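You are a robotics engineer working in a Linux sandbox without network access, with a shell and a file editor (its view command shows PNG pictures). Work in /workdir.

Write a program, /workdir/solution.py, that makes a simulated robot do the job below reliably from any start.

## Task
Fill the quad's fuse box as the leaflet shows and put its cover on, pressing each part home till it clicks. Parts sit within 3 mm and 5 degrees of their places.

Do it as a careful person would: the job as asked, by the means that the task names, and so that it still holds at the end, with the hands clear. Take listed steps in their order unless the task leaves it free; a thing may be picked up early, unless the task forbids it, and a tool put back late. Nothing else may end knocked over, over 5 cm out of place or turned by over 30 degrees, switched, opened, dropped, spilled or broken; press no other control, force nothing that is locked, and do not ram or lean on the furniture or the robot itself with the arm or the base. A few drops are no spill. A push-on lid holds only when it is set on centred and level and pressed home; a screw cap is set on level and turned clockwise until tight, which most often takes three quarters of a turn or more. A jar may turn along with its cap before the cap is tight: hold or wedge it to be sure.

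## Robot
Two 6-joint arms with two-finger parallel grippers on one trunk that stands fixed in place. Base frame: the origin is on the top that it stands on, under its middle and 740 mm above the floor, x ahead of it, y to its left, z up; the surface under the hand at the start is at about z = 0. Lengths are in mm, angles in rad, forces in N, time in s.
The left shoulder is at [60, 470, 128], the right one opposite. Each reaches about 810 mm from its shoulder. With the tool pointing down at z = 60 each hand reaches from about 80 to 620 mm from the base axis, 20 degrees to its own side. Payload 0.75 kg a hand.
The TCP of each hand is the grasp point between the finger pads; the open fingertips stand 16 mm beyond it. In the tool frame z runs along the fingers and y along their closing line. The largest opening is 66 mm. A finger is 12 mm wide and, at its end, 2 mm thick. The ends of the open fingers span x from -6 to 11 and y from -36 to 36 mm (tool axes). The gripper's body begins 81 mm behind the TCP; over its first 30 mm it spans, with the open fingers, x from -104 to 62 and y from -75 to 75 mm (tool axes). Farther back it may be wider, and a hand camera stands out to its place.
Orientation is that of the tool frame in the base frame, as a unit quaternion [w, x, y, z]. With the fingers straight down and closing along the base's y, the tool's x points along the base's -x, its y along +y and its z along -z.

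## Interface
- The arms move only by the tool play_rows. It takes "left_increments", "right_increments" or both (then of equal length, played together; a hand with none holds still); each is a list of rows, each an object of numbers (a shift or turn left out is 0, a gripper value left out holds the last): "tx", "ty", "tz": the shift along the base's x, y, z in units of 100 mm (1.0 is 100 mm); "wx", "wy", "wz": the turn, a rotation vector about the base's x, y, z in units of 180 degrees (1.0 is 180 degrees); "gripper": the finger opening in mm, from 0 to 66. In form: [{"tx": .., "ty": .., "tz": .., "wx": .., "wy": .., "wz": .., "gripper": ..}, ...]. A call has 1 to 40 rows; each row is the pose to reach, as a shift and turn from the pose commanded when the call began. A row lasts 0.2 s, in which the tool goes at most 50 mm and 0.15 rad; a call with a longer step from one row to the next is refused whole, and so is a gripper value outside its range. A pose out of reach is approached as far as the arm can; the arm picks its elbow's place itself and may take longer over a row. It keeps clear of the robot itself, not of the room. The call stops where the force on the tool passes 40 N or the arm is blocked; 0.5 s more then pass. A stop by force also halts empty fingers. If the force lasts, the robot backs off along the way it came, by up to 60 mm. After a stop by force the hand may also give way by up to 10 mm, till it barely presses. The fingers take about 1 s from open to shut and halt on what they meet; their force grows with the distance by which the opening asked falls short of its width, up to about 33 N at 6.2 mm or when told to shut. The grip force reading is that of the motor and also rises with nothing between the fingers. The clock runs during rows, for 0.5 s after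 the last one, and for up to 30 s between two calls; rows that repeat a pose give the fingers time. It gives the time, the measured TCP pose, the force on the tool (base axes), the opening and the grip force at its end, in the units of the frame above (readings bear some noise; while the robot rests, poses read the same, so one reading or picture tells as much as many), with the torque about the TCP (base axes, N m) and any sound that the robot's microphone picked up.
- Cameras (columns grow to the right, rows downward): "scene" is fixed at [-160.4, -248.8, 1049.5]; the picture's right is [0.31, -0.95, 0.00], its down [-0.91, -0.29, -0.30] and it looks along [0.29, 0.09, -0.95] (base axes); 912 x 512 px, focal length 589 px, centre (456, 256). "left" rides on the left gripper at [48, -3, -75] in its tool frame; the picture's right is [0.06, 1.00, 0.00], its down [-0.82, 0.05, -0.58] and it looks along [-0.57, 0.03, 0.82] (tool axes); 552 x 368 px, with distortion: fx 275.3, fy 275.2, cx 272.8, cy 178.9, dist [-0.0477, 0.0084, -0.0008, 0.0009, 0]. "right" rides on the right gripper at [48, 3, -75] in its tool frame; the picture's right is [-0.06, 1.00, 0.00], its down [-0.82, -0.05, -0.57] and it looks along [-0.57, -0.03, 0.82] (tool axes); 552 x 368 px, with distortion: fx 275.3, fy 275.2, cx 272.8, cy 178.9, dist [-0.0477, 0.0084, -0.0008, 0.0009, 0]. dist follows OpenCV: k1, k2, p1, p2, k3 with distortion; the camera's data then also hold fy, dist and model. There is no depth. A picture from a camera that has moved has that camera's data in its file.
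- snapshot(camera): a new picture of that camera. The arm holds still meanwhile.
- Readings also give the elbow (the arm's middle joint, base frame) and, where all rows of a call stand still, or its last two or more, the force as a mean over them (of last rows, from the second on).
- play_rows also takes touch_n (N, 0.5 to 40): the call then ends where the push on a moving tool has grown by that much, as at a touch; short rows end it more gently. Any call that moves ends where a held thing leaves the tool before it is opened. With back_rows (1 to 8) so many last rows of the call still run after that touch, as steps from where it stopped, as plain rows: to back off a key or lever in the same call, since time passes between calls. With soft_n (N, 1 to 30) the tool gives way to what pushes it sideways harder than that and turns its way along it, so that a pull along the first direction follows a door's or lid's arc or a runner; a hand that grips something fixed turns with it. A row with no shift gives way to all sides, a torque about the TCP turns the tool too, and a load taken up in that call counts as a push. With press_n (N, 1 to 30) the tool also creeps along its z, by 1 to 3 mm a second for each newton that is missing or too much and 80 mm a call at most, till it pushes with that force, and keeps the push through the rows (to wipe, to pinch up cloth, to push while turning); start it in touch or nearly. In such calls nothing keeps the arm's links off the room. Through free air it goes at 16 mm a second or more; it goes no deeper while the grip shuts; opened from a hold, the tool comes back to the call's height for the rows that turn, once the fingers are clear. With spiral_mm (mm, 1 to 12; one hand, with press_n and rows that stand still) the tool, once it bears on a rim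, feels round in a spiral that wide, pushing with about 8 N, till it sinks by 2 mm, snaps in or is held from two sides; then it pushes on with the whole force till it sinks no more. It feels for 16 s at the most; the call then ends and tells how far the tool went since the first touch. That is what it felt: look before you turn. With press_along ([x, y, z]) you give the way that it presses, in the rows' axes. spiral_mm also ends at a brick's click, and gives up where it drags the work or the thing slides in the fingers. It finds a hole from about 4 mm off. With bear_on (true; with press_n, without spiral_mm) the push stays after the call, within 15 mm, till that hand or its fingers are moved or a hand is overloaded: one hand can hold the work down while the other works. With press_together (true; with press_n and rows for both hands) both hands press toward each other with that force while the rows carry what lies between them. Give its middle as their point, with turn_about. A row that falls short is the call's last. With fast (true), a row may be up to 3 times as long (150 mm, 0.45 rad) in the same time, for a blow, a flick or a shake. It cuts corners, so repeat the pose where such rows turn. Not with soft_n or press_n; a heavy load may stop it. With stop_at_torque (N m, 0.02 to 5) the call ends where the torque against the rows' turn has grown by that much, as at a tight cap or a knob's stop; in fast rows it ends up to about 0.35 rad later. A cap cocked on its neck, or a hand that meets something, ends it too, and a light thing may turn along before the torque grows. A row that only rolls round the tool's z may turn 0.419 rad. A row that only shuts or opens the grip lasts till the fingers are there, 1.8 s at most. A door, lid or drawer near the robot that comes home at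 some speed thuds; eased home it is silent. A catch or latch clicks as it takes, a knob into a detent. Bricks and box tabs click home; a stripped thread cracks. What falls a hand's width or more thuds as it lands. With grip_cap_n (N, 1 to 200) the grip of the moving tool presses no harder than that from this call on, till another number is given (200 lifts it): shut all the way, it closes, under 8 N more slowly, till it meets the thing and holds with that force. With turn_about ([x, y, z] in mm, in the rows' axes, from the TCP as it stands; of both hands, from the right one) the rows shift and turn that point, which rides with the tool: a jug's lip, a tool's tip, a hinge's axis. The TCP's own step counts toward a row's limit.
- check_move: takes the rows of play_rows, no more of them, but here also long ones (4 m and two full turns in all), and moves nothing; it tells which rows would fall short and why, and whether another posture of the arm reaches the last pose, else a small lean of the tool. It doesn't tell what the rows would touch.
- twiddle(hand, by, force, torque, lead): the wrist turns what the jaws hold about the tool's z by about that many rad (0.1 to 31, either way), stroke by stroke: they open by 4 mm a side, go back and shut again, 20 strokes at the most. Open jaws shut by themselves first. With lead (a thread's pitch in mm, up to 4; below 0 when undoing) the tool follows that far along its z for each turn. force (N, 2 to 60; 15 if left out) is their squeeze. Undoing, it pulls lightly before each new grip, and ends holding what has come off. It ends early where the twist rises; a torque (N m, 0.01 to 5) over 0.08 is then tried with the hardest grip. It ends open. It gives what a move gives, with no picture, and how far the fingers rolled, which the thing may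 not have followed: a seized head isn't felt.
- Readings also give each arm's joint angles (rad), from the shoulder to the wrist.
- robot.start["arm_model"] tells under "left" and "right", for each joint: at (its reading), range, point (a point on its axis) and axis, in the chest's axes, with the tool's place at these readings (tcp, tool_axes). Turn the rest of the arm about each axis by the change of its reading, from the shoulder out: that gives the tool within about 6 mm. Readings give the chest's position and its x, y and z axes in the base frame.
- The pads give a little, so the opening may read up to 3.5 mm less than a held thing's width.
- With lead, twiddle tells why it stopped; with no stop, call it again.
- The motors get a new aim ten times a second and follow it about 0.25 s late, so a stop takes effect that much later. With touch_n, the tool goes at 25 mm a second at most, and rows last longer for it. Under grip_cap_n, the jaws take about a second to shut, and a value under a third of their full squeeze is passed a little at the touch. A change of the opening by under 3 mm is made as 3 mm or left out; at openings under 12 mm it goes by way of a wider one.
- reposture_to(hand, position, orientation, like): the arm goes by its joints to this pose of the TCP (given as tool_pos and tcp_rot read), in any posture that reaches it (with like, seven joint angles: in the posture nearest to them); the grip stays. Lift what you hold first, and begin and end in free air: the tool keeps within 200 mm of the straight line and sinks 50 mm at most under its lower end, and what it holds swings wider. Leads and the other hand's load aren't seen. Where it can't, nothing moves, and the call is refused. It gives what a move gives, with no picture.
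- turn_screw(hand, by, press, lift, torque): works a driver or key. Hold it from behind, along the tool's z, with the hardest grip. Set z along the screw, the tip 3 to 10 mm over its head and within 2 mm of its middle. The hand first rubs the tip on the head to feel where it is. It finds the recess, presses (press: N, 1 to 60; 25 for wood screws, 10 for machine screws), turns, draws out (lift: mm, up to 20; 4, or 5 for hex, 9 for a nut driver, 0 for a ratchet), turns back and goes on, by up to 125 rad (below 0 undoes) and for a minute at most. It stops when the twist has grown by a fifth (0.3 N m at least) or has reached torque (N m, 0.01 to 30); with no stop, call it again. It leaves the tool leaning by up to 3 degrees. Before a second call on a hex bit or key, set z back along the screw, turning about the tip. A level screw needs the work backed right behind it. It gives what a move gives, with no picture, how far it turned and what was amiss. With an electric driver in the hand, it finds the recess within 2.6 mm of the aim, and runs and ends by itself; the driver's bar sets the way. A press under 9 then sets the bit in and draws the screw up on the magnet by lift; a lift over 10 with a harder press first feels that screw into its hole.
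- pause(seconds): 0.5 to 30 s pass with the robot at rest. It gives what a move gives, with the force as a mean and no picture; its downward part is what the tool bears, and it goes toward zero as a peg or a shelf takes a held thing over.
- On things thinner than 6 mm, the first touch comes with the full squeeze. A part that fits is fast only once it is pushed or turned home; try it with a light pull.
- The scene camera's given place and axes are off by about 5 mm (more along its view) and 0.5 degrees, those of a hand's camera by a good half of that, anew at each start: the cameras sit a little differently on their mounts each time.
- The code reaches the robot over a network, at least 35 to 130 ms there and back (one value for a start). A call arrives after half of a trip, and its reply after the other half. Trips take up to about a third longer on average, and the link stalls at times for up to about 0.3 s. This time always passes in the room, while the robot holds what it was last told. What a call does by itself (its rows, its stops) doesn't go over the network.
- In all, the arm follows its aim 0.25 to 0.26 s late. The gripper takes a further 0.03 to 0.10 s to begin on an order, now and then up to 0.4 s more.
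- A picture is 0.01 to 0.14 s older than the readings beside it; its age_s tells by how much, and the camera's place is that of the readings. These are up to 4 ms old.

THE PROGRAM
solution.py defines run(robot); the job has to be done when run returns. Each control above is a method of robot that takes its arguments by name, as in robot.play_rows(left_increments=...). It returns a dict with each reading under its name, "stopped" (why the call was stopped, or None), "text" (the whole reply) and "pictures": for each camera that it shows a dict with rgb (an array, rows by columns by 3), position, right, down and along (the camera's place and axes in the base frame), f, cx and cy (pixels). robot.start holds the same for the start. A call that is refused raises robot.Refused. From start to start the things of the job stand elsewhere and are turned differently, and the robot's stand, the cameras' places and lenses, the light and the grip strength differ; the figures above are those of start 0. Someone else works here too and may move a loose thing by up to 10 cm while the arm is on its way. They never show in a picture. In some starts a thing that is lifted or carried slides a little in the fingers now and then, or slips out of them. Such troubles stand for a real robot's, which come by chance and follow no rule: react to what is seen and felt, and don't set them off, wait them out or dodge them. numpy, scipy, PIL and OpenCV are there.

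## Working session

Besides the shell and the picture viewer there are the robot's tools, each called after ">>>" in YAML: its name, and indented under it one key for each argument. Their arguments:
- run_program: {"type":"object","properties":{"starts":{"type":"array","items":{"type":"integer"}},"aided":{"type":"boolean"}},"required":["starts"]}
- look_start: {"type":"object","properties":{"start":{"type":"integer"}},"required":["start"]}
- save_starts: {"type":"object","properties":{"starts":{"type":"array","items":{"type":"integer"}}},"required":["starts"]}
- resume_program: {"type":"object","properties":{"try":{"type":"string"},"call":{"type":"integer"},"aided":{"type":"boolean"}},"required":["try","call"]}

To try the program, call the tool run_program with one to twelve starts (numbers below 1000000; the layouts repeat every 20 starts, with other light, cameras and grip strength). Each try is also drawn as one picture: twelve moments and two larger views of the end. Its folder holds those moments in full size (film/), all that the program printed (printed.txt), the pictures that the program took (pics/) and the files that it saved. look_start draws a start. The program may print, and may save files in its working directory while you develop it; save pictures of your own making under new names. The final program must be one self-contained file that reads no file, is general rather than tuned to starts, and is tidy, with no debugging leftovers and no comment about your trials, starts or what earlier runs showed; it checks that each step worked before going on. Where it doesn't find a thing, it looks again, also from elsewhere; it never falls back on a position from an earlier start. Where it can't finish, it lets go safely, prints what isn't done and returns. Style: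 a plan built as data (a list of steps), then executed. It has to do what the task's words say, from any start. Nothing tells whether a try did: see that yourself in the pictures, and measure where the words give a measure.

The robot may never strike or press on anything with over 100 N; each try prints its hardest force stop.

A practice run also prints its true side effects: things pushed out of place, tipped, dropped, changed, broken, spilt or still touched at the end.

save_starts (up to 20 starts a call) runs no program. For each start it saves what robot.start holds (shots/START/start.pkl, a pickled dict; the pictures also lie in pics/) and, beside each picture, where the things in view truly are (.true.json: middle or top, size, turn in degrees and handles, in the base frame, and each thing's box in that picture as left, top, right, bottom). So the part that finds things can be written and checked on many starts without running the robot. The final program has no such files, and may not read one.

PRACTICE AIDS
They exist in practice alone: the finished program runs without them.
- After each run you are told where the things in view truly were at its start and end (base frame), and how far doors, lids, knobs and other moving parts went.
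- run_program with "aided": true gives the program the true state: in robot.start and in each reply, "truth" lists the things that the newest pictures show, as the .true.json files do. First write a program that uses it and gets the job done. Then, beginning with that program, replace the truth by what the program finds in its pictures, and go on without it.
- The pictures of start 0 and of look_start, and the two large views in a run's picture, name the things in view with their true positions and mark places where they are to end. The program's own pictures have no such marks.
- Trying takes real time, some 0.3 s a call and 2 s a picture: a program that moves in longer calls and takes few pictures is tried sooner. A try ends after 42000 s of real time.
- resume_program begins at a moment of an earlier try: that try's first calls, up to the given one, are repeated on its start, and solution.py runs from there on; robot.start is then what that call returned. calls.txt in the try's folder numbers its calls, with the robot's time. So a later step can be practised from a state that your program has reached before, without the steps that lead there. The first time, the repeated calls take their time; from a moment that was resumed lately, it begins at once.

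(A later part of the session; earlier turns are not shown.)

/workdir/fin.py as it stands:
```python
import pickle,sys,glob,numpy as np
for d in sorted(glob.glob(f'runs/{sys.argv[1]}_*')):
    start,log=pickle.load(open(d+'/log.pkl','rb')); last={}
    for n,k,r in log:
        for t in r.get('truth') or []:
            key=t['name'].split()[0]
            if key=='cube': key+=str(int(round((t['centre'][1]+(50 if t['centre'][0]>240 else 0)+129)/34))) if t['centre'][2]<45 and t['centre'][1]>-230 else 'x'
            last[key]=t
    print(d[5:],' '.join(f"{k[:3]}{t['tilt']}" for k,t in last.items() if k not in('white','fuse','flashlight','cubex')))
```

```bash
cd /workdir; cat src/c_shapes.py; cat calls.py; python calls.py 027_start1019 120 135
```

```text
# ---------------------------------------------------------------- the things' shapes

WOOD, TAN, STEEL, BLACK = (145, 122, 92), (168, 125, 72), (120, 115, 106), (66, 63, 61)
BRASS, PAPER, GLASS = (150, 122, 68), (215, 205, 190), (127, 123, 115)
COLOURS = {"red": (184, 60, 57), "yellow": (232, 190, 60), "blue": (77, 105, 173),
           "orange": (245, 135, 65), "green": (78, 157, 85), "white": (240, 228, 205)}


def bench(x, y, z):
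    return [block(x, y, (z - 0.1, z), WOOD, PAINT)]


# The box's frame lies in the middle of its top, with the label row on its -x side.
FUSE_WAYS = {"red": 71.0, "yellow": 53.0, "blue": 35.0, "orange": 17.0, "green": -1.0}
RELAY_WAYS = (-29.0, -63.0)
LEDGE, PLATE, BOX_HEIGHT, RACK_HEIGHT, COVER_HEIGHT = 18.0, 30.0, 33.0, 19.0, 46.5
RELAY_PINS = ((-7.95, 0, 4.6, 2.05), (0, 8.4, 4.6, 2.05), (0, -8.4, 4.6, 2.05), (8.55, 0, 2.05, 4.6))
SLOTS = np.array([(x, y, 5.4, 2.05) for y in FUSE_WAYS.values() for x in (-8.5, 8.5)]
                 + [(x, y + dy, a, b) for y in RELAY_WAYS for x, dy, a, b in RELAY_PINS])
SLOT_RIMS = np.concatenate([ring(a - 0.5, b - 0.5, 0, (2, 2), 0, x)[0] + (0, y, 0) for x, y, a, b in SLOTS])
BOX = ([block(22, 84, (-LEDGE, 0), BLACK, "foot"), block(24.8, 86.5, (-PLATE, -LEDGE), BLACK, "top side"),
        block((-47, 45.4), 107.4, (-BOX_HEIGHT, -PLATE), STEEL, PAINT)] + bench(62, 115, -BOX_HEIGHT)
       + [block((-41.7, -28), (y - 8, y + 8), (-PLATE, 0.1 - PLATE), COLOURS[name], "foot")
          for name, y in FUSE_WAYS.items()]
       + [block((-39.8, -29.9), (y - 15.5, y + 15.5), (-PLATE, 0.1 - PLATE), PAPER, "foot") for y in RELAY_WAYS]
       + [block((x - a + rim, x + a - rim), (y - b + rim, y + b - rim), (0, 0.01 + rim / 100), colour, PAINT)
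          for x, y, a, b in SLOTS for rim, colour in ((0, BRASS), (1.05, (45, 35, 20)))])


# A part's frame lies in the middle of its body's underside, so that it meets the way's when home.
def fuse(colour):
    return [block(14.55, 4.4, (18.9, 21.4), colour, "foot side"), block(14.4, 3.35, (0, 18.9), colour, "top")]


BLADES = [block((x - 4, x + 4), 0.4, (-12.7, 0), STEEL, "top") for x in (-8.5, 8.5)]
RELAY = [block(14, 14, (2.4, 25), (151, 149, 150), "foot", 1.3), block(14, 14, (0, 2.4), BLACK, PAINT),
         block((-12.5, -8.9), 11.1, (25, 25.1), PAPER, PAINT)]
# The relay's white stripe and both borders of its black base, each with its lighter side to the right.
RELAY_LINES = join(ring(1.8, 11.1, 25, (2, 0.5), 0.9, -10.7),
                   *[line_points(np.array([-x * side, 14 * side, z]), np.array([x * side, 14 * side, z]), 2)
                     for side in (-1, 1) for x, z in ((12, 2.4), (-12, 0))])


def seated(body):
    """A part among others in the box: its top is lit and its sides lie in the shade."""
    low, high, colour, _, radius = body[0]
    dark = tuple(0.35 * np.array(colour) + 0.65 * np.array(BLACK))
    return [Block(low * (1, 1, 0), high, dark, "foot side", radius),
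            Block(np.r_[low[:2], high[2]], high + (0, 0, 0.01), colour, PAINT)] + body[2:]


FUSE_RACK = [block(24, 116, (-RACK_HEIGHT, 0), TAN, "foot side")] + bench(48, 128, -RACK_HEIGHT)
RELAY_RACK = [block(24, 51, (-RACK_HEIGHT, 0), TAN, "foot side")] + bench(42, 66, -RACK_HEIGHT)
FUSE_PLACES, RELAY_PLACES = (-100, -60, -20, 20, 60, 100), (-29, 29)
COVER = [block(25, 87, (0, COVER_HEIGHT), GLASS)]
CROWN, RIM = ring(25, 87, COVER_HEIGHT), ring(25.3, 88, 2)

# The middle between the fingertips' ends, in the tool's frame.
TIP = shift(3.65, 0, 16.2)
DOWN = frame(np.diag([-1.0, 1.0, -1.0]))


def finger_outline(side, opening):
    """Tip corners and a far point on each long edge of a finger, in the frame of the tips."""
    points = np.array([(11.05, 14.7, -30.2), (4.95, 1.9, 0), (4.95, -0.1, 0), (-4.95, -0.1, 0), (-15.75, 2.9, -30.2)])
    points[:, 1] = side * (points[:, 1] + opening / 2)
    return points


def finger_mask(view, tips, opening, grow=3):
    mask = np.zeros((view.height, view.width), np.float32)
    for side in (-1, 1):
        outer, a, b, c, inner = finger_outline(side, opening)
        line = np.array([a + 1.6 * (outer - a), outer, (a + outer) / 2, a, b, c, inner, c + 1.8 * (inner - c)])
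        pixels = view.project(tips, line)
        edge = 0 if side < 0 else view.width
        corners = np.r_[pixels, [(pixels[-1, 0], view.height), (edge, view.height), (edge, pixels[0, 1])]]
        cv2.fillPoly(mask, [np.round(corners).astype(np.int32)], 1.0)
    return cv2.dilate(mask, np.ones((2 * grow + 1, 2 * grow + 1), np.uint8))


def find_fingers(view, guess, opening):
    """The frame of the fingertips as this camera sees it, and how well it fits."""
    lines, signs = [], []
    for side in (-1, 1):
        outer, a, b, c, inner = finger_outline(side, opening)
        for start, end, sign in ((b, c, 1), (a, outer, -1), (c, inner, 1)):
            lines.append(line_points(start, start + 0.9 * (end - start), 2.0, 1.2))
            signs += [sign * side] * len(lines[-1][0])
    edges = join(*lines)
    outward = 2 * edge_frames(view, guess, *edges)[2] * np.array(signs)[:, None]
    light = np.log(cv2.GaussianBlur(view.rgb.mean(2), (0, 0), 1.2) + 10)
    offsets = grid_of((11, 0.8), (8, 0.8), (13, 1))
    pixels = view.project(guess, edges[0] + offsets[:, None])
    score = np.minimum(sample(light, pixels + outward) - sample(light, pixels - outward), 0.5).sum(1)
    pose = guess @ shift(*offsets[score.argmax()])
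    for reach in (4, 2):
        marks = edge_marks(view, pose, edges, reach, floor=2.5)
        pose, misfit = fit_pose(view, pose, marks, guess, [6, 6, 6, 0.003, 0.003, 0.003], reach / 3)
    return pose, support(marks, misfit, 0.7)


def slot_marks(view, pose, reach, blocks):
    """Finds the brass rim of each free slot near the place where the box's pose puts it."""
    light = view.rgb[..., 0] * 0.7 + view.rgb[..., 1] * 0.3
    eye, found = inv(pose)[:3, 3], []

    def window(half):
        return np.stack(np.meshgrid(np.arange(-half[0], half[0] + 0.1, 0.5),
                                    np.arange(-half[1], half[1] + 0.1, 0.5)), -1)

    def patch(local, size, soft):
        return np.prod(special.erf((size - local) / soft) + special.erf((size + local) / soft), -1) / 4

    for x, y, a, b in SLOTS:
        corners = np.array([(x + i * (a + 0.8), y + j * (b + 0.8), 0) for i in (-1, 0, 1) for j in (-1, 1)])
        if hidden(eye, corners, blocks).any() or sample(view.mask, view.project(pose, corners)).max() > 0.5:
            continue
        centre, along_x, along_y = view.project(pose, [(x, y, 0), (x + 1, y, 0), (x, y + 1, 0)])
        stretch = np.c_[along_x - centre, along_y - centre]
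        half = np.ceil(np.abs(stretch) @ [a + 1.3, b + 1.3] + 1).astype(int)
        if not view.inside(np.array([centre - half, centre + half])).all() or abs(np.linalg.det(stretch)) < 0.3:
            continue
        back = np.linalg.inv(stretch)
        local, soft, size = window(half) @ back.T, 1.06 * np.linalg.norm(back, axis=1), np.array([a, b])
        template = (patch(local, size, soft) - 1.65 * patch(local, size - 1.05, soft)).astype(np.float32)
        score = cv2.matchTemplate(sample(light, centre + window(half + reach)), template, cv2.TM_CCOEFF_NORMED)
        i, j = np.add(np.unravel_index(score[1:-1, 1:-1].argmax(), np.subtract(score.shape, 2)), 1)
        top = np.array([j + vertex(*score[i, j - 1:j + 2]), i + vertex(*score[i - 1:i + 2, j])])
        found.append((x, y, 0, *(centre + top / 2 - reach), 6 * score[i, j] ** 4 * (score[i, j] > 0.6)))
    found = np.repeat(np.array(found).reshape(-1, 6), 2, 0)
    return found[:, :3], found[:, 3:5], np.tile(np.eye(2), (len(found) // 2, 1)), found[:, 5]


def track(view, pose, prior, spread, blocks, slots=False):
    """Fits a shape's edges to a picture, from a pose that is a few pixels off. Gives their support too."""
    for reach in (5, 3, 2):
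        marks = edge_marks(view, pose, block_edges(view, pose, blocks, 2.2), reach)
        if slots:
            marks = join(marks, slot_marks(view, pose, reach, blocks))
        pose, misfit = fit_pose(view, pose, marks, prior, spread, reach / 3)
    return pose, support(marks, misfit)


def track_part(view, pose, prior, spread, blocks):
    """Fits a fuse or a relay in the fingers; a relay's own markings count double, as no background spoils them."""
    for reach in (5, 3, 2):
        marks = edge_marks(view, pose, block_edges(view, pose, blocks, 2.2), reach)
        if blocks[0] is RELAY[0]:
            shown = ~hidden(inv(pose)[:3, 3], RELAY_LINES[0], blocks)
            lines = edge_marks(view, pose, [column[shown] for column in RELAY_LINES], reach, 8, "rise")
            marks = join(marks, lines, lines)
        pose, misfit = fit_pose(view, pose, marks, prior, spread, reach / 3)
    return pose, closeness(marks, misfit)


def tint(view, colour):
    """For each pixel, from 0 to 1, how well it has the hue of that strong colour."""
    seen, wanted = tones(view.rgb)[..., 1:] @ (1, 1j), tones(colour)[1:] @ (1, 1j)
    ratio = seen / wanted
    return (np.clip((ratio.real - 0.4) / 0.35, 0, 1) * np.exp(-(np.angle(ratio) / 0.45) ** 4)).astype(np.float32)


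def outlined(view, pose, blocks, tinted):
    """How well, up to 1, a shape's outline has its own colour just inside and another just outside."""
    here, _, normal, _ = edge_frames(view, pose, *block_edges(view, pose, blocks, 1.5))
    sides = here + np.array([-2.5, 2.5])[:, None, None] * normal
    inward = np.diff(sample(shade(view, pose, blocks, 0), sides), axis=0)[0]
    keep = (np.abs(inward) > 0.8) & (sample(view.mask, sides).max(0) < 0.5)
    return float((inward * np.diff(sample(tinted, sides), axis=0)[0])[keep].sum() / max(keep.sum(), 1))


def find_held(view, prior, pad, body, extras):
    """Finds a fuse or relay that may have slid, or tipped about the pads. Gives the fit's merit too."""
    narrow, wide = (0.5, 1.5, 1.5, 0.04, 0.005, 0.005), (1, 6, 6, 0.12, 0.012, 0.012)
    tinted = None if body is RELAY else tint(view, body[0].colour)

    def fit(start, spread):
        pose, merit = track_part(view, start, prior, spread, body + extras)
        if tinted is not None:
            merit = (merit + outlined(view, pose, body, tinted)) / 2
        return merit + 0.04 * (spread is narrow) - 0.25 * abs(untwist(inv(prior) @ pose)[3]), merit, pose

    fits = [fit(prior, narrow)]
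    for reach, enough in ((1, 0.78), (2, 0.64), (3, 0.55)):
        if max(one[1] for one in fits) < enough:
            offsets = grid_of((2 * reach, 2), (3 * reach, 3), (7 * reach, 7))
            for y, z, degrees in offsets[np.abs(offsets / (2, 3, 7)).max(1) == reach]:
                fits.append(fit(prior @ shift(*(pad + (0, y, z))) @ turn("x", degrees) @ shift(*-pad), wide))
    return max(fits, key=lambda one: one[0])[:0:-1]


def glare(view):
    """A mask of the spots where the clear cover mirrors a lamp."""
    light = view.rgb.min(2)
    return cv2.dilate((light > max(205, 1.7 * np.median(light))).astype(np.float32), np.ones((9, 9), np.uint8))


def match_rim(view, pose, spread):
    """Poses within about that spread that put the cover's red rim on thin red lines; the rim leaves its roll open."""
    best = match_lines(view, pose, spread, RIM[0], REDNESS)
    return [best @ turn("y", degrees) for degrees in (0, -2, 2, -4, 4, -6, 6)]


def track_cover(view, pose, prior, spread, rim=True):
    """Fits the cover by its top's edges and its rim; the support is that of the worse of the two."""
    view = view.without(glare(view))
    for reach in (5, 4, 2.5):
        sets = [edge_marks(view, pose, CROWN, reach, 1.8)] + [edge_marks(view, pose, RIM, reach, 0.6, "red")] * rim
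        pose, misfit = fit_pose(view, pose, join(*sets), prior, spread, reach / 3)
    return pose, min(map(support, sets, np.split(misfit, [len(sets[0][0])])))


def find_held_cover(view, prior):
    """Finds the cover in the fingers, where it may have slid down. Gives the fit's merit too."""
    pose, merit = track_cover(view, prior, prior, (0.5, 1.5, 1.5, 0.04, 0.005, 0.005))
    fits, wide = [(merit + 0.04, pose)], (2, 6, 6, 0.12, 0.04, 0.012)
    for slide in (0, 7, 14):
        if slide == 0 or max(one[0] for one in fits) < 0.9:
            starts = match_rim(view, prior @ shift(z=-slide), wide)
            fits += [track_cover(view, start, prior, wide)[::-1] for start in starts]
    return max(fits, key=lambda one: one[0])[::-1]


def through_cover(view, pose):
    """The picture of what lies under the cover, with its haze taken out."""
    clear = view.without(np.maximum(glare(view), 1 - shade(view, pose, [block(20, 84, (46, COVER_HEIGHT), None)], 0)))
    haze = np.median(view.rgb[clear.mask < 0.5], 0) if clear.mask.min() < 0.5 else 0
    clear.rgb = np.clip((view.rgb - haze) * 2.5 + 0.8 * haze, 0, 255).astype(np.float32)
    return clear


def read_colours(view, pose):
    """Tells which fuse stands at each place of the rack, and how far the worst is from its colour."""
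    spots = grid_of((9, 1.5), (2, 1), (0, 1)) + np.array([(0, y, 21.4) for y in FUSE_PLACES])[:, None]
    pixels = view.project(pose, spots)
    if not view.inside(pixels).all() or sample(view.mask, pixels).max() > 0.5:
        return None, np.inf
    seen, known = tones(np.median(sample(view.rgb, pixels), 1)), tones(list(COLOURS.values()))
    cost = (((seen - seen.mean(0))[:, None] - (known - known.mean(0))) ** 2).sum(2)
    places, names = optimize.linear_sum_assignment(cost)
    return {FUSE_PLACES[i]: list(COLOURS)[j] for i, j in zip(places, names)}, np.sqrt(cost[places, names].max())


def shade(view, pose, blocks, grow=2):
    """A mask of what these blocks cover."""
    mask = np.zeros((view.height, view.width), np.float32)
    for low, high, *_ in blocks:
        pixels = view.project(pose, list(itertools.product(*zip(low, high))))
        cv2.fillConvexPoly(mask, cv2.convexHull(np.round(pixels).astype(np.int32)), 1.0)
    return cv2.dilate(mask, np.ones((2 * grow + 1, 2 * grow + 1), np.uint8))
import pickle,sys,numpy as np
run=sys.argv[1]; a,b=int(sys.argv[2]),int(sys.argv[3])
start,log=pickle.load(open(f'runs/{run}/log.pkl','rb'))
for i in range(a-1,min(b,len(log))):
    n,k,r=log[i]
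    if n=='play_rows':
        s=[x for x in k if 'incre' in x][0].split('_')[0]; print(i+1,s,len(k[s+'_increments']),np.round(r[s+'_tool_pos']),np.round(r[s+'_tcp_rot'],2),np.round(r[s+'_force']),r[s+'_opening'],r.get('heard') or '',(r['stopped'] or '')[:150])
    elif n=='check_move': print(i+1,'check',list(k)[0][:5],r['text'][:130])
    else: print(i+1,n,k)
120 right 17 [ 122. -108.  142.] [-0.01  0.71 -0.7   0.01] [-1. -3. -1.] 65.8  
121 right 2 [ 124. -106.  133.] [-0.01  0.71 -0.7  -0.  ] [-1.  1.  1.] 65.8  
122 snapshot {'camera': 'right'}
123 right 14 [ 208. -389.  147.] [-0.01  0.74 -0.68 -0.  ] [3. 2. 1.] 65.8  
124 right 2 [ 206. -391.  129.] [ 0.    0.74 -0.67 -0.  ] [-0. -0.  2.] 65.8  
125 snapshot {'camera': 'right'}
126 right 3 [ 197. -387.  128.] [-0.01  0.74 -0.67  0.01] [4. 2. 1.] 65.8  
127 right 7 [ 198. -378.   74.] [-0.01  0.74 -0.67  0.01] [ 0. -0.  3.] 65.8  
128 snapshot {'camera': 'right'}
129 right 12 [ 232. -279.   62.] [-0.03  0.73 -0.68  0.02] [ -9. -16.  29.] 64.8  
130 right 3 [ 232. -279.   62.] [-0.03  0.73 -0.68  0.02] [-2. -1.  8.] 65.5  stopped in row 3 (right hand): the force on the tool passed its limit at 47 N (the readings are from after the stop); the commanded pose is now the me
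131 right 4 [ 232. -279.   71.] [-0.03  0.73 -0.68  0.02] [ 0.  0. -1.] 65.8  
132 right 6 [ 233. -279.  116.] [-0.03  0.73 -0.68  0.02] [ 1.  0. -2.] 65.8  
133 check right every row is in reach
134 right 10 [ 127. -104.  143.] [-0.01  0.71 -0.7   0.  ] [ 0. -4. -1.] 65.8  
135 right 2 [ 125. -103.  132.] [-0.01  0.71 -0.7  -0.  ] [-1. -0.  3.] 65.8  
```

```bash
cd /workdir; tail -40 runs/027_start1019/notes.txt | cut -c1-220 | head -60; grep -n "12[0-9] \|13[0-9] " runs/027_start1019/notes.txt | cut -c1-250 | head -30; ls runs/027_start1019 | head -80; cat dbg.py dev.py t_near.py
```

```text
144 see cover m 0.99 w 4 sl 0/0 [-1.5 0.4 0.4 0. 0.1 0.1]
151 feel cover s 1.00 S [-0. -0. 0.5 0.1 0.1 -0.3] 49.0
151 lifted [ 121.2 -134.6] h 45.4 [-0.3 -1. 5.5] [-0. -1. -3.] ([248.0, -231.0, 85.0], 0, -85.0)
155 feel cover s 0.99 S [-0. 0.2 0.1 0.3 -0.1 -0.4] 49.0
155 see fuse box m 1.68 w 2.5 sl 0/0 [-0.3 -0.2 -0.5 0.1 0.1 -0.3]
155 hover [ 0.9 -0.4] h 70.2 [-0.2 -0. 0.1] [-1. 0. 0.] ([130.0, -101.0, 110.0], 1, -90.0)
157 shifted s 0.95 [-0.1 0. 0.1] [ 0.3 0. -0.1]
157 see fuse box m 1.65 w 2.5 sl 0/0 [-0.3 -0.7 0.9 0. -0.1 -0.1]
157 hover [0.8 0.9] h 50.1 [-0.1 -0. 0.2] [ 0. -0. 1.] ([130.0, -100.0, 91.0], 1, -90.0)
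159 shifted s 0.91 [-0. -0.1 0.1] [ 0.2 0. -0.1]
159 see fuse box m 1.70 w 1 sl 0/0 [-0.5 -0.4 -0.4 0. 0. -0.1]
159 hover [-1.1 1. ] h 32.4 [ 0.5 0.1 -0. ] [0. 0. 2.] ([128.0, -100.0, 73.0], 0, -91.0)
161 shifted s 0.88 [-0. -0.1 0.1] [ 0.3 0. -0.1]
161 see fuse box m 1.71 w 1 sl 0/0 [-0.4 -0.3 -0.2 -0.1 -0.1 0. ]
161 hover [ 0.9 -0.5] h 22.7 [-0.2 -0.2 0.1] [0. 0. 0.] ([130.0, -101.0, 63.0], 1, -90.0)
162 sink [0. 0.] [ 0.6 -1.3] h 21.4 [-0.2 0.1 -0.2] [-0. -0. 1.] ([129.0, -102.0, 62.0], 1, -91.0)
163 sink [0. 0.] [0. 1.2] h 21.5 [ 0.2 -0.2 -0. ] [-0. -3. -1.] ([129.0, -100.0, 62.0], 0, -91.0)
164 sink [0. 0.] [-1.1 -2.1] h 19.0 [-0.2 0.3 -0. ] [0. 0. 1.] ([128.0, -103.0, 59.0], 1, -91.0)
165 sink [0. 0.] [0. 1.5] h 19.8 [-0. 0.1 -0. ] [-0. -3. -1.] ([129.0, -99.0, 60.0], 1, -91.0)
166 sink [0. 0.] [ 0.2 -0.6] h 17.0 [-0.1 -0.2 -0.1] [ 1. 4. -1.] ([129.0, -101.0, 57.0], 1, -91.0)
167 sink [0. 0.] [-0. -0.4] h 15.9 [0.1 0.2 0.6] [-0. 1. 1.] ([129.0, -101.0, 56.0], 1, -90.0)
168 sink [0. 0.] [-1.1 0.6] h 14.9 [ 0.2 0.2 -0.1] [-0. 0. 2.] ([128.0, -100.0, 55.0], 0, -91.0)
169 sink [0. 0.] [-0.4 0.7] h 15.1 [ 0.2 -0.1 0.3] [-3. -3. 0.] ([129.0, -100.0, 55.0], 0, -90.0)
170 sink [0. 0.] [-0.8 0.7] h 14.7 [-0. 0.1 0.1] [-3. -4. 2.] ([128.0, -100.0, 55.0], 1, -90.0)
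171 sink [0. 0.] [-0.9 -0.2] h 12.9 [-0.1 -0. 0.3] [-3. 4. 2.] ([128.0, -101.0, 53.0], 1, -90.0)
172 sink [0. 0.] [-0.7 -0.3] h 11.6 [ 0.1 -0. 0.3] [-4. 3. 3.] ([128.0, -101.0, 52.0], 1, -90.0)
173 sink [0. 0.] [-0.8 -0.6] h 10.1 [-0.2 0.1 0.2] [-4. 2. 3.] ([128.0, -101.0, 50.0], 1, -90.0)
174 shifted s 0.99 [ 0. -0.1 0.1] [ 0.6 -0. 0. ]
175 sink [-0.6 -0.4] [-1. -0.4] h 8.0 [-0.2 0.1 0.1] [-4. 2. 3.] ([128.0, -101.0, 48.0], 1, -90.0)
176 sink [-0.7 -0.3] [-0.8 -0.7] h 5.8 [-0.2 0.1 0.1] [-4. 2. 3.] ([128.0, -101.0, 46.0], 1, -90.0)
177 sink [-0.6 -0.5] [-0.8 -0.5] h 3.4 [ 0.2 -0.1 -0. ] [-5. 2. 3.] ([128.0, -101.0, 44.0], 1, -90.0)
178 sink [-0.6 -0.4] [-1.1 -0.1] h 2.0 [ 0.1 0.2 -0. ] [-5. -5. 5.] ([128.0, -100.0, 42.0], 1, -90.0)
179 sink [-0.7 -0.2] [-0.9 0.1] h 2.0 [ 0.1 -0. -0. ] [-4. -2. 5.] ([128.0, -100.0, 42.0], 1, -90.0)
180 sink [-0.6 -0.1] [-0.8 0.4] h 1.6 [-0. -0.1 -0. ] [-5. -6. 8.] ([129.0, -100.0, 42.0], 1, -90.0)
181 sink [-0.6 -0.1] [-0.7 0.4] h 0.9 [0.2 0.1 0.1] [-5. 2. 14.] ([129.0, -100.0, 41.0], 1, -90.0)
182 sink [-0.6 -0.1] [-0.7 0.4] h 0.9 [0.2 0.1 0.1] [-7. -1. 14.] ([129.0, -100.0, 41.0], 1, -90.0)
183 sink [-0.6 -0.1] [-0.8 0.4] h 0.8 [0.2 0.1 0.1] [-6. 2. 16.] ([129.0, -100.0, 41.0], 1, -90.0)
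184 sink [-0.6 -0.1] [-0.8 0.3] h 0.7 [ 0.2 0.1 -0. ] [-7. 1. 17.] ([129.0, -100.0, 41.0], 1, -90.0)
185 sink [-0.6 -0.1] [-1.5 0.2] h -0.2 [ 0.1 -0. -0.2] [-8. 1. 18.] snap ([128.0, -100.0, 40.0], 0, -90.0)
186 relaxed [-1.3 0.3] h -0.1 [ 0.1 -0.2 -0.2] [-0. 4. 1.] ([128.0, -100.0, 40.0], 0, -90.0)
84:122 see fuse box m 2.53 w 4 sl 10/10 [ 1.9 1.3 -0.4 0. 0.1 -0.4]
85:125 see cover m 0.90 w 18 sl 0/0 [-7. 3.5 -0.2 -0.4 -1.5 0.2]
86:128 see cover m -1.00 w 4 sl 0/0 [ 0.1 2.2 -2.1 1.6 -0.2 -0. ]
87:128 see cover m 0.94 w 18 sl 0/0 [38.9 91.6 1.8 0.5 -0.6 0.7]
88:130 fault stopped in row 3 (right hand): the force on the tool passed its limit at 47 N (the readings are from after the stop); the commanded pose is now the measured one
89:136 see fuse box m 2.57 w 4 sl 10/10 [-0.1 -0. -0.3 0. -0. 0.1]
90:139 see cover m -1.00 w 4 sl 0/0 [-0. 4.8 -1.1 -0.6 0.1 0.5]
91:139 see cover m 0.91 w 18 sl 0/0 [29.1 50.1 -1.7 0.9 0.1 -0.8]
calls.txt
d007_see.jpg
d010_see.jpg
d013_see.jpg
d015_see.jpg
d021_feel.jpg
d025_feel.jpg
d025_see.jpg
d027_feel.jpg
d027_see.jpg
d029_feel.jpg
d029_see.jpg
d031_feel.jpg
d031_see.jpg
d042_feel.jpg
d052_feel.jpg
d059_see.jpg
d062_see.jpg
d065_see.jpg
d067_see.jpg
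d074_feel.jpg
d078_feel.jpg
d078_see.jpg
d080_feel.jpg
d080_see.jpg
d082_feel.jpg
d082_see.jpg
d084_feel.jpg
d084_see.jpg
d092_feel.jpg
d105_feel.jpg
d122_see.jpg
d125_see.jpg
d128_see.jpg
d136_see.jpg
d139_see.jpg
d142_see.jpg
d144_see.jpg
d151_feel.jpg
d155_feel.jpg
d155_see.jpg
d157_see.jpg
d157_shift.jpg
d159_see.jpg
d159_shift.jpg
d161_see.jpg
d161_shift.jpg
d174_shift.jpg
film
film.png
log.pkl
notes.pkl
notes.txt
pics
printed.txt
solution.py


import pickle, os
np.set_printoptions(precision=2,suppress=True,linewidth=220)
class Rec:
    def __init__(s,robot): s.r=robot; s.start=robot.start; s.Refused=robot.Refused; s.log=[]; s.f=open('log.tmp','wb')
    def __getattr__(s,n):
        def f(**k):
            r=getattr(s.r,n)(**k); s.log.append(n); pickle.dump((n,k,r),s.f); return r
        return f
    def save(s):
        s.f.close(); f=open('log.tmp','rb'); pickle.dump((s.start,[pickle.load(f) for _ in s.log]),open('log.pkl','wb')); os.remove('log.tmp')
def draw(view,items,name,s=2):
    im=cv2.resize((255*(view.rgb/255.)**.75).astype(np.uint8),None,fx=s,fy=s,interpolation=cv2.INTER_CUBIC)
    for k,(pose,blocks) in enumerate(items):
        edges=block_edges(view,pose,blocks,2.5) if isinstance(blocks,list) else blocks
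        here,al,n,_=edge_frames(view,pose,*edges)
        for p,a in zip(here,al):
            if abs(p).max()<2000: cv2.line(im,tuple((((p-a*1.+.5)*s-.5)*16).astype(int).tolist()),tuple((((p+a*1.+.5)*s-.5)*16).astype(int).tolist()),[(0,255,255),(255,0,255),(255,255,255)][k%3],1,cv2.LINE_AA,4)
    if name: cv2.imwrite(name+".jpg",im[...,::-1])
    return im
def pd(T):
    u=untwist(T); return np.r_[u[:3],np.degrees(u[3:])]

NOTES=[]
def _truth(job,hand,part):
    key=part.colour or part.name.split()[-1]
    tr=[t for t in hand.reply.get('truth',[]) or [] if key in t['name']]
    return sorted(tr,key=lambda t:np.linalg.norm(t['centre']-hand.pose[:3,3]))[:1]
def _note(self,tag,*a):
    n=len(self.robot.log); P=lambda *x: print(n,' '.join(' '.join(map(str,x)).split()),file=LOG,flush=True)
    if tag=='see':
        thing,view,pose,merit,wide,prior=a
        sl=slot_marks(view,pose,2,thing.shape())[3] if isinstance(thing,Box) else np.zeros(0)
        P(f'see {thing.name} m {merit:.2f} w {wide[0]} sl {(sl>0).sum()//2}/{len(sl)//2}',pd(inv(prior)@pose).round(1))
        draw(view,[(pose,CROWN),(pose,RIM)] if thing.name=='cover' else [(pose,thing.shape())],f'd{n:03d}_see')
        NOTES.append((n,tag,thing.name,view.pose@pose,view.pose@prior,merit,list(thing.parts),len(thing.blocks)==1,self.held))
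    elif tag=='feel':
        part,view,pose,share,hand,still=a
        P(f'feel {part.name} s {share:.2f} {"S"*int(still)}',pd(self.grasp@inv(hand.mount)@pose).round(1),hand.opening)
        draw(view,[(pose,CROWN),(pose,RIM)] if part.name=='cover' else [(pose,part.body+part.kind.extras)],f'd{n:03d}_feel')
        NOTES.append((n,tag,part.name,inv(hand.mount)@pose,self.held,share,self.grasp,hand.mount,np.packbits(view.mask>.5)))
    elif tag=='shifted':
        view,pose,share,change=a; P(f'shifted s {share:.2f}',change[:3].round(1),np.degrees(change[3:]).round(1)); draw(view,[(pose,CROWN)],f'd{n:03d}_shift')
    elif tag=='survey':
        thing,station,hits,number=a; P('survey',thing.name,station[0] and station[0].side,station[1],[(round(h[0]+.55,2),*h[2][:2,3].round().astype(int).tolist()) for h in hits if h[1]==number])
    elif tag in('colours','fault'):
        P(tag,*a)
        if tag=='fault': print(n,'FAULT',str(a[0])[:100])
    else:
        hand,part=a[:2]; Q=inv(self.seat(part))@hand.pose@self.held; off,h=self.offset(part)
        P(tag,*([a[2].round(1)] if len(a)>2 else []),off.round(1),'h',h.round(1),pd(Q)[3:].round(1),hand.force.round(0),hand.reply.get('heard') or '',*[(t['centre'],t['tilt'],t['yaw']) for t in _truth(self,hand,part)],(hand.reply['stopped'] or '')[-90:])
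        NOTES.append((n,tag,part.name,off,h,pd(Q),hand.force,hand.reply.get('heard')))
Job.note=_note
_play=Hand.play
def _play2(self,commands,grip=None,slack=None):
    try: _play(self,commands,grip,slack)
    finally:
        r=self.reply; n=len(self.robot.log)
        if 'out of reach' in r['text']: print(n,'SHORT',[l for l in r['text'].split('\n') if 'out of reach' in l][0][55:],file=LOG)
        if r.get('heard') not in (None,'snap'): print(n,'HEARD',r['heard'])
        NOTES.append((n,'play',self.side,self.lag,self.pose,self.joints,self.touching,r['stopped']))
Hand.play=_play2
_run=run
def run(robot):
    global LOG
    LOG=open('notes.txt','w'); robot=Rec(robot)
    try: _run(robot); robot.snapshot(camera='scene')
    finally: import resource; print('MB',resource.getrusage(0).ru_maxrss//1024,end=' '); robot.save(); pickle.dump(NOTES,open('notes.pkl','wb')); print('cpu',round(os.times()[0]))

_plan=plan
def plan(): return [s for s in _plan() if 'fuse' not in s[0]]
_reaches=Hand.reaches
def _r2(self,*poses,spare=20):
    if len(poses)==4 and abs(poses[1][1,3]+345)<30 and poses[1][0,3]<135:
        lean=np.degrees(np.arcsin(poses[1][1,2]))
        if lean>FORCE+3.5: return False
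    return _reaches(self,*poses,spare=spare)
Hand.reaches=_r2
_run3=run
def run(robot):
    global FORCE
    FORCE=(-15,-20)[int(os.getcwd()[-1])%2]
    _run3(robot)
```

```bash
cd /workdir; cat mont.py; python - <<'E'
import cv2,numpy as np
r='runs/027_start1019/'
ims=[cv2.resize(cv2.imread(r+f),(736,490)) for f in ('d125_see.jpg','d128_see.jpg','d139_see.jpg','d142_see.jpg')]
cv2.imwrite('v/a.png',np.vstack([np.hstack(ims[:2]),np.hstack(ims[2:])]))
E
sed -n 80,96p runs/027_start1019/notes.txt | cut -c1-200; cat runs/027_start1019/printed.txt; python calls.py 027_start1019 135 150
```

```text
import sys
from PIL import Image, ImageDraw
def mont(files,out,cols=3,scale=1.0,crop=None):
    ims=[]
    for f in files:
        im=Image.open(f).convert('RGB') if isinstance(f,str) else Image.fromarray(f)
        if crop: im=im.crop(crop)
        im=im.resize((int(im.width*scale),int(im.height*scale)),Image.LANCZOS)
        if isinstance(f,str): ImageDraw.Draw(im).text((3,3),f.split('/')[-1],fill=(255,255,0))
        ims.append(im)
    w=max(i.width for i in ims);h=max(i.height for i in ims)
    cols=min(cols,len(ims))
    W=Image.new('RGB',(w*cols,h*((len(ims)+cols-1)//cols)))
    for i,im in enumerate(ims): W.paste(im,((i%cols)*w,(i//cols)*h))
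    W.save(out)
if __name__=='__main__':
    mont(sys.argv[4:],sys.argv[1],int(sys.argv[2]),float(sys.argv[3]))
104 relaxed [-0.7 -0.5] h -0.8 [-0.2 -0.1 0.2] [-0. 2. 6.] ([128.0, -163.0, 40.0], 1, -90.0)
105 feel lamps relay s 0.90 S [ 0.1 -0.5 0.8 -0.7 -0.2 -0.2] 26.9
105 clicked [-0.7 -0.6] h -0.8 [-0.3 -0.1 0.2] [-0. 2. 6.] ([128.0, -163.0, 40.0], 1, -90.0)
110 survey cover None None [(np.float64(0.88), 202, -378), (np.float64(0.88), 203, -378), (np.float64(0.88), 202, -377)]
122 see fuse box m 2.53 w 4 sl 10/10 [ 1.9 1.3 -0.4 0. 0.1 -0.4]
125 see cover m 0.90 w 18 sl 0/0 [-7. 3.5 -0.2 -0.4 -1.5 0.2]
128 see cover m -1.00 w 4 sl 0/0 [ 0.1 2.2 -2.1 1.6 -0.2 -0. ]
128 see cover m 0.94 w 18 sl 0/0 [38.9 91.6 1.8 0.5 -0.6 0.7]
130 fault stopped in row 3 (right hand): the force on the tool passed its limit at 47 N (the readings are from after the stop); the commanded pose is now the measured one
136 see fuse box m 2.57 w 4 sl 10/10 [-0.1 -0. -0.3 0. -0. 0.1]
139 see cover m -1.00 w 4 sl 0/0 [-0. 4.8 -1.1 -0.6 0.1 0.5]
139 see cover m 0.91 w 18 sl 0/0 [29.1 50.1 -1.7 0.9 0.1 -0.8]
142 see cover m 1.00 w 4 sl 0/0 [-3.1 1.1 -0.8 -0.1 0.3 0.2]
144 see cover m 0.99 w 4 sl 0/0 [-1.5 0.4 0.4 0. 0.1 0.1]
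151 feel cover s 1.00 S [-0. -0. 0.5 0.1 0.1 -0.3] 49.0
151 lifted [ 121.2 -134.6] h 45.4 [-0.3 -1. 5.5] [-0. -1. -3.] ([248.0, -231.0, 85.0], 0, -85.0)
155 feel cover s 0.99 S [-0. 0.2 0.1 0.3 -0.1 -0.4] 49.0
130 FAULT stopped in row 3 (right hand): the force on the tool passed its limit at 47 N (the readings are from
The fuse box is filled and covered.
MB 230 cpu 69
135 right 2 [ 125. -103.  132.] [-0.01  0.71 -0.7  -0.  ] [-1. -0.  3.] 65.8  
136 snapshot {'camera': 'right'}
137 right 11 [ 225. -293.  149.] [-0.01  0.74 -0.67  0.01] [2. 3. 0.] 65.8  
138 right 2 [ 225. -294.  130.] [-0.01  0.74 -0.67  0.01] [ 0. -0.  1.] 65.8  
139 snapshot {'camera': 'right'}
140 right 7 [ 250. -243.  127.] [-0.01  0.74 -0.67  0.01] [-2. -3. -1.] 65.8  
141 right 7 [ 250. -231.   76.] [-0.02  0.74 -0.67  0.01] [ 0. -1.  2.] 65.8  
142 snapshot {'camera': 'right'}
143 right 4 [ 247. -225.   51.] [-0.02  0.74 -0.67  0.01] [0. 1. 2.] 65.8  
144 snapshot {'camera': 'right'}
145 right 3 [ 247. -222.   37.] [-0.01  0.74 -0.67  0.  ] [-1. -0.  1.] 65.8  
146 right 2 [ 247. -222.   38.] [-0.01  0.74 -0.67  0.01] [ 1.  2. -2.] 65.8  
147 right 1 [ 247. -222.   39.] [-0.02  0.74 -0.67  0.  ] [2. 3. 1.] 49.0  
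148 right 2 [ 248. -222.   46.] [-0.01  0.74 -0.67  0.01] [ 1.  1. -4.] 49.0  
149 right 3 [ 247. -222.   56.] [-0.02  0.74 -0.67  0.01] [ 0. -1. -4.] 49.0  
150 right 6 [ 246. -222.  100.] [-0.02  0.74 -0.67  0.01] [-0. -1. -3.] 49.0  
```

View /workdir/v/a.png

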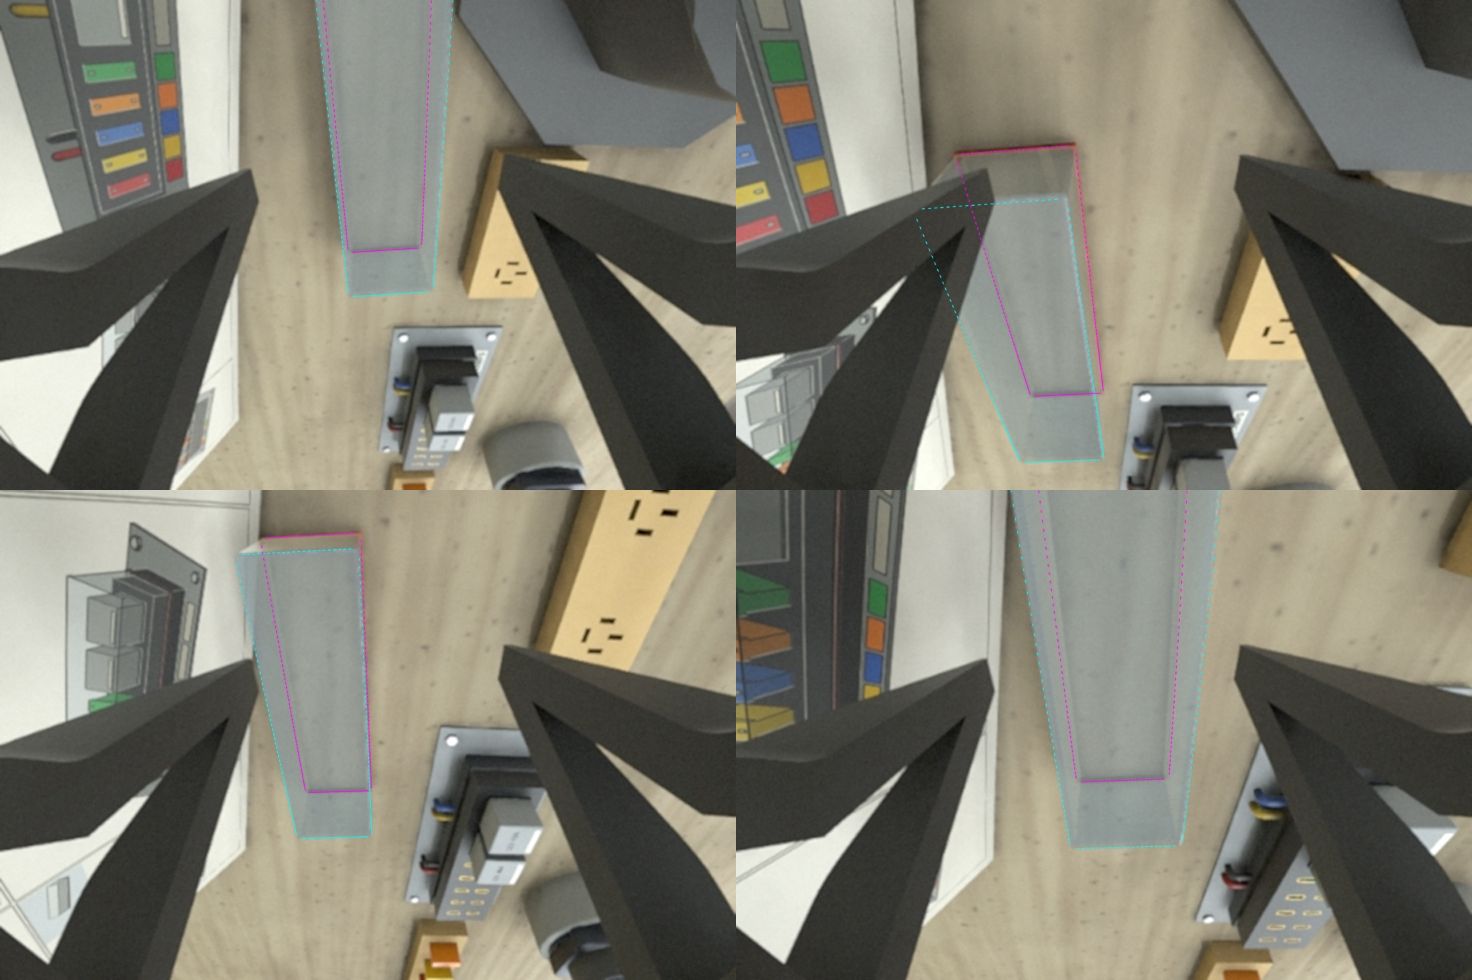

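```bash
cd /workdir; python fin.py 027; grep -h FAULT runs/027_*/printed.txt | cut -c1-100; awk '$1>=84 && $1<=125' runs/027_start1038/notes.txt | cut -c1-170; head -12 runs/027_start1010/notes.txt | cut -c1-200
```

```text
027_start1001 yel0 gre0 ora0 red0 blu0 cle0 cub1 cub1
027_start1010 yel0 gre0 ora0 red0 blu0 cle0 cub2 cub1
027_start1013 yel0 gre0 ora0 red0 blu0 cle0 cub1 cub1
027_start1018 yel0 gre0 ora0 red0 blu0 cle0 cub1 cub0
027_start1019 yel0 gre0 ora0 red0 blu0 cle0 cub1 cub1
027_start1038 yel0 gre0 ora0 red0 blu0 cle0 cub1 cub0
10 FAULT the fuse box isn't where it was seen
79 FAULT it sat crooked
152 FAULT it moved in the fingers
184 FAULT it had to be moved into reach first
130 FAULT stopped in row 3 (right hand): the force on the tool passed its limit at 47 N (the reading
107 FAULT it doesn't click
217 FAULT it had to be moved into reach first
85 feel lamps relay s 0.72 S [ 0. 0.6 0.4 -0.6 0.2 -0.2] 26.8
85 see fuse box m 2.51 w 1 sl 8/8 [-0.2 0.7 0.7 -0.1 -0.2 0. ]
85 hover [-0.7 -0.1] h 24.5 [ 0.3 0.4 -0.2] [-1. -1. 0.] ([126.0, -166.0, 70.0], 1, -90.0)
87 feel lamps relay s 0.72 S [ 0. 0.6 0.5 -0.7 0.2 -0.2] 26.8
87 see fuse box m 2.52 w 1 sl 8/8 [ 0.1 -0.1 -0.2 0.1 -0. 0. ]
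87 hover [-0.1 -0.3] h 16.9 [-0.2 -0.1 0.3] [ 1. -1. 1.] ([127.0, -166.0, 62.0], 1, -90.0)
88 sink [0. 0.] [-0.4 -0.9] h 14.0 [-0.1 -0.2 0.1] [0. 0. 1.] ([127.0, -167.0, 59.0], 1, -90.0)
89 sink [0. 0.] [0.7 1.1] h 13.9 [ 0.2 0.1 -0.3] [-1. -3. 0.] ([128.0, -165.0, 59.0], 1, -90.0)
90 sink [0. 0.] [-1.1 -1.2] h 11.9 [-0.1 0.3 0.3] [0. 1. 1.] ([127.0, -167.0, 57.0], 1, -89.0)
91 sink [0. 0.] [0.6 1.1] h 12.0 [ 0. -0.2 -0.2] [-0. -3. 0.] ([128.0, -165.0, 57.0], 2, -90.0)
92 sink [0. 0.] [-0.1 -1.8] h 9.9 [-0.5 -0. 0.2] [ 0. 3. -1.] ([127.0, -168.0, 55.0], 2, -90.0)
93 sink [0. 0.] [-0.4 -0.3] h 8.8 [ 0.1 0. -0.2] [ 1. 3. -1.] ([127.0, -167.0, 54.0], 1, -90.0)
94 sink [0. 0.] [ 0.3 -0.4] h 7.3 [0. 0.1 0.2] [-1. -0. 0.] ([128.0, -167.0, 52.0], 1, -90.0)
95 sink [0. 0.] [ 0.6 -0.1] h 6.8 [ 0.2 -0.1 -0.2] [ 0. -1. 2.] ([128.0, -167.0, 52.0], 1, -90.0)
96 feel lamps relay s 0.74 S [ 0. 0.5 0.5 -0.7 0.2 -0.2] 26.8
97 sink [ 0.5 -0.1] [ 0.4 -0.5] h 6.1 [ 0. -0.1 -0.2] [ 0. -1. 8.] ([128.0, -167.0, 51.0], 1, -90.0)
98 sink [ 0.3 -0.3] [ 0.3 -0.3] h 6.1 [-0.1 -0.1 0.4] [-1. -3. 10.] ([128.0, -167.0, 51.0], 1, -89.0)
99 sink [ 0.3 -0.2] [ 0.4 -0.3] h 6.1 [ 0. -0. 0.1] [-0. -3. 20.] ([128.0, -167.0, 51.0], 1, -90.0)
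100 sink [ 0.3 -0.2] [ 0.3 -0.2] h 6.1 [ 0.2 0.1 -0.1] [-1. -4. 21.] ([128.0, -167.0, 51.0], 1, -90.0)
101 sink [ 0.3 -0.1] [ 0.3 -0.2] h 6.1 [ 0.1 0. -0. ] [-1. -4. 24.] ([128.0, -167.0, 51.0], 1, -90.0)
102 sink [ 0.3 -0.2] [ 0.4 -0.3] h 6.1 [ 0.1 0. -0. ] [-1. -4. 28.] ([128.0, -167.0, 51.0], 1, -90.0)
103 sink [ 0.4 -0.2] [ 0.5 -0.3] h 6.0 [ 0.1 -0.1 0.1] [-0. -5. 33.] ([128.0, -167.0, 51.0], 1, -90.0)
104 sink [ 0.4 -0.3] [ 0.6 -0.3] h 6.0 [ 0.1 -0.1 -0.1] [-0. -5. 34.] ([128.0, -167.0, 51.0], 1, -90.0)
105 sink [ 0.5 -0.4] [ 0.6 -0.4] h 5.9 [ 0.1 0. -0.1] [-1. -5. 33.] ([128.0, -167.0, 51.0], 0, -90.0)
106 sink [ 0.5 -0.5] [ 0.7 -0.4] h 5.8 [ 0.1 0. -0. ] [-1. -6. 35.] ([128.0, -167.0, 51.0], 0, -90.0)
107 relaxed [ 0.9 -0.5] h 5.6 [ 0.1 -0.1 0.1] [ 0. 0. -0.] ([128.0, -167.0, 51.0], 0, -90.0)
107 fault it doesn't click
113 feel lamps relay s 0.74 S [ 0.1 0.7 0.8 0.2 0.5 -0.2] 26.8
113 see fuse box m 2.62 w 2.5 sl 8/8 [ 1.5 1.4 -3.8 0.7 1.4 -0.4]
113 hover [-2. -1.7] h 67.1 [-0.1 -1.4 0.1] [-0. -1. 1.] ([126.0, -164.0, 108.0], 0, -90.0)
115 feel lamps relay s 0.76 S [-0. 0.7 0.8 0.3 0.8 -0.2] 26.8
115 see fuse box m 2.50 w 2.5 sl 8/8 [-1.1 1. 0.4 -0. -0.3 0.1]
115 hover [ 1.4 -1.5] h 44.1 [ 0. 0.5 -0. ] [-1. 1. 0.] ([129.0, -164.0, 85.0], 1, -90.0)
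117 feel lamps relay s 0.74 S [-0.1 0.7 0.8 0.1 0.8 -0.2] 26.8
117 see fuse box m 2.56 w 1 sl 8/8 [-0.3 0.7 0. 0.1 0.2 0.2]
117 hover [-0.2 -0.6] h 25.2 [ 0.1 0. -0.1] [ 1. -0. 0.] ([128.0, -164.0, 66.0], 1, -90.0)
120 feel lamps relay s 0.74 S [-0.1 0.6 1. 0.1 0.8 -0.2] 26.8
120 see fuse box m 2.60 w 1 sl 8/8 [-0. 0.4 0.1 -0. 0.1 0. ]
120 hover [-0.3 -0.2] h 14.7 [0. 0.1 0.1] [-1. -4. -1.] ([128.0, -163.0, 56.0], 1, -90.0)
121 sink [0. 0.] [ 0.1 -0.3] h 13.5 [-0. -0.2 0. ] [ 0. -0. 1.] ([128.0, -163.0, 54.0], 0, -90.0)
122 sink [0. 0.] [ 0.1 -0.9] h 11.7 [-0.4 -0.2 0. ] [-0. -0. 1.] ([128.0, -164.0, 53.0], 1, -90.0)
123 sink [0. 0.] [0.2 0.7] h 11.3 [0. 0.1 0.2] [ 0. 3. -0.] ([128.0, -162.0, 52.0], 1, -90.0)
124 sink [0. 0.] [1.1 0.7] h 11.1 [ 0.2 0.1 -0.2] [1. 4. 0.] ([129.0, -162.0, 52.0], 1, -90.0)
125 sink [0. 0.] [-0.4 -0.2] h 10.0 [ 0. -0.3 -0.2] [ 1. 3. -1.] ([128.0, -163.0, 51.0], 0, -90.0)
3 survey fuse box None None [(0.65, 132, -100)]
5 survey fuse box left (220, 250, 15) [(0.88, 176, -95), (0.57, 182, -97), (0.62, -6, -65)]
5 survey relay rack None None [(0.87, 104, -308)]
10 see fuse box m -1.00 w 18 sl 0/18 [ 1.8 0.2 5.9 -5.7 1.5 -0.4]
10 fault the fuse box isn't where it was seen
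14 survey fuse box None None [(0.65, 132, -100)]
16 survey fuse box left (220, 50, 0) [(0.8, 154, -108), (0.59, 474, -497)]
21 see fuse box m 2.59 w 18 sl 18/18 [-22.3 -0.6 -1.5 -0.9 0. -1.6]
24 see relay rack m 1.66 w 18 sl 0/0 [ 5.8 -10.2 0.2 -1.2 -0.8 2. ]
27 see relay rack m 1.81 w 4 sl 0/0 [0.3 0.1 0.1 0.2 0.4 0.1]
29 see relay rack m 1.87 w 4 sl 0/0 [ 0.3 0.6 0.2 0.3 -0.1 0. ]
35 feel winch relay s 0.92 [ 0.1 -0.2 -0.9 -0.5 -0.1 0.1] 27.0
```

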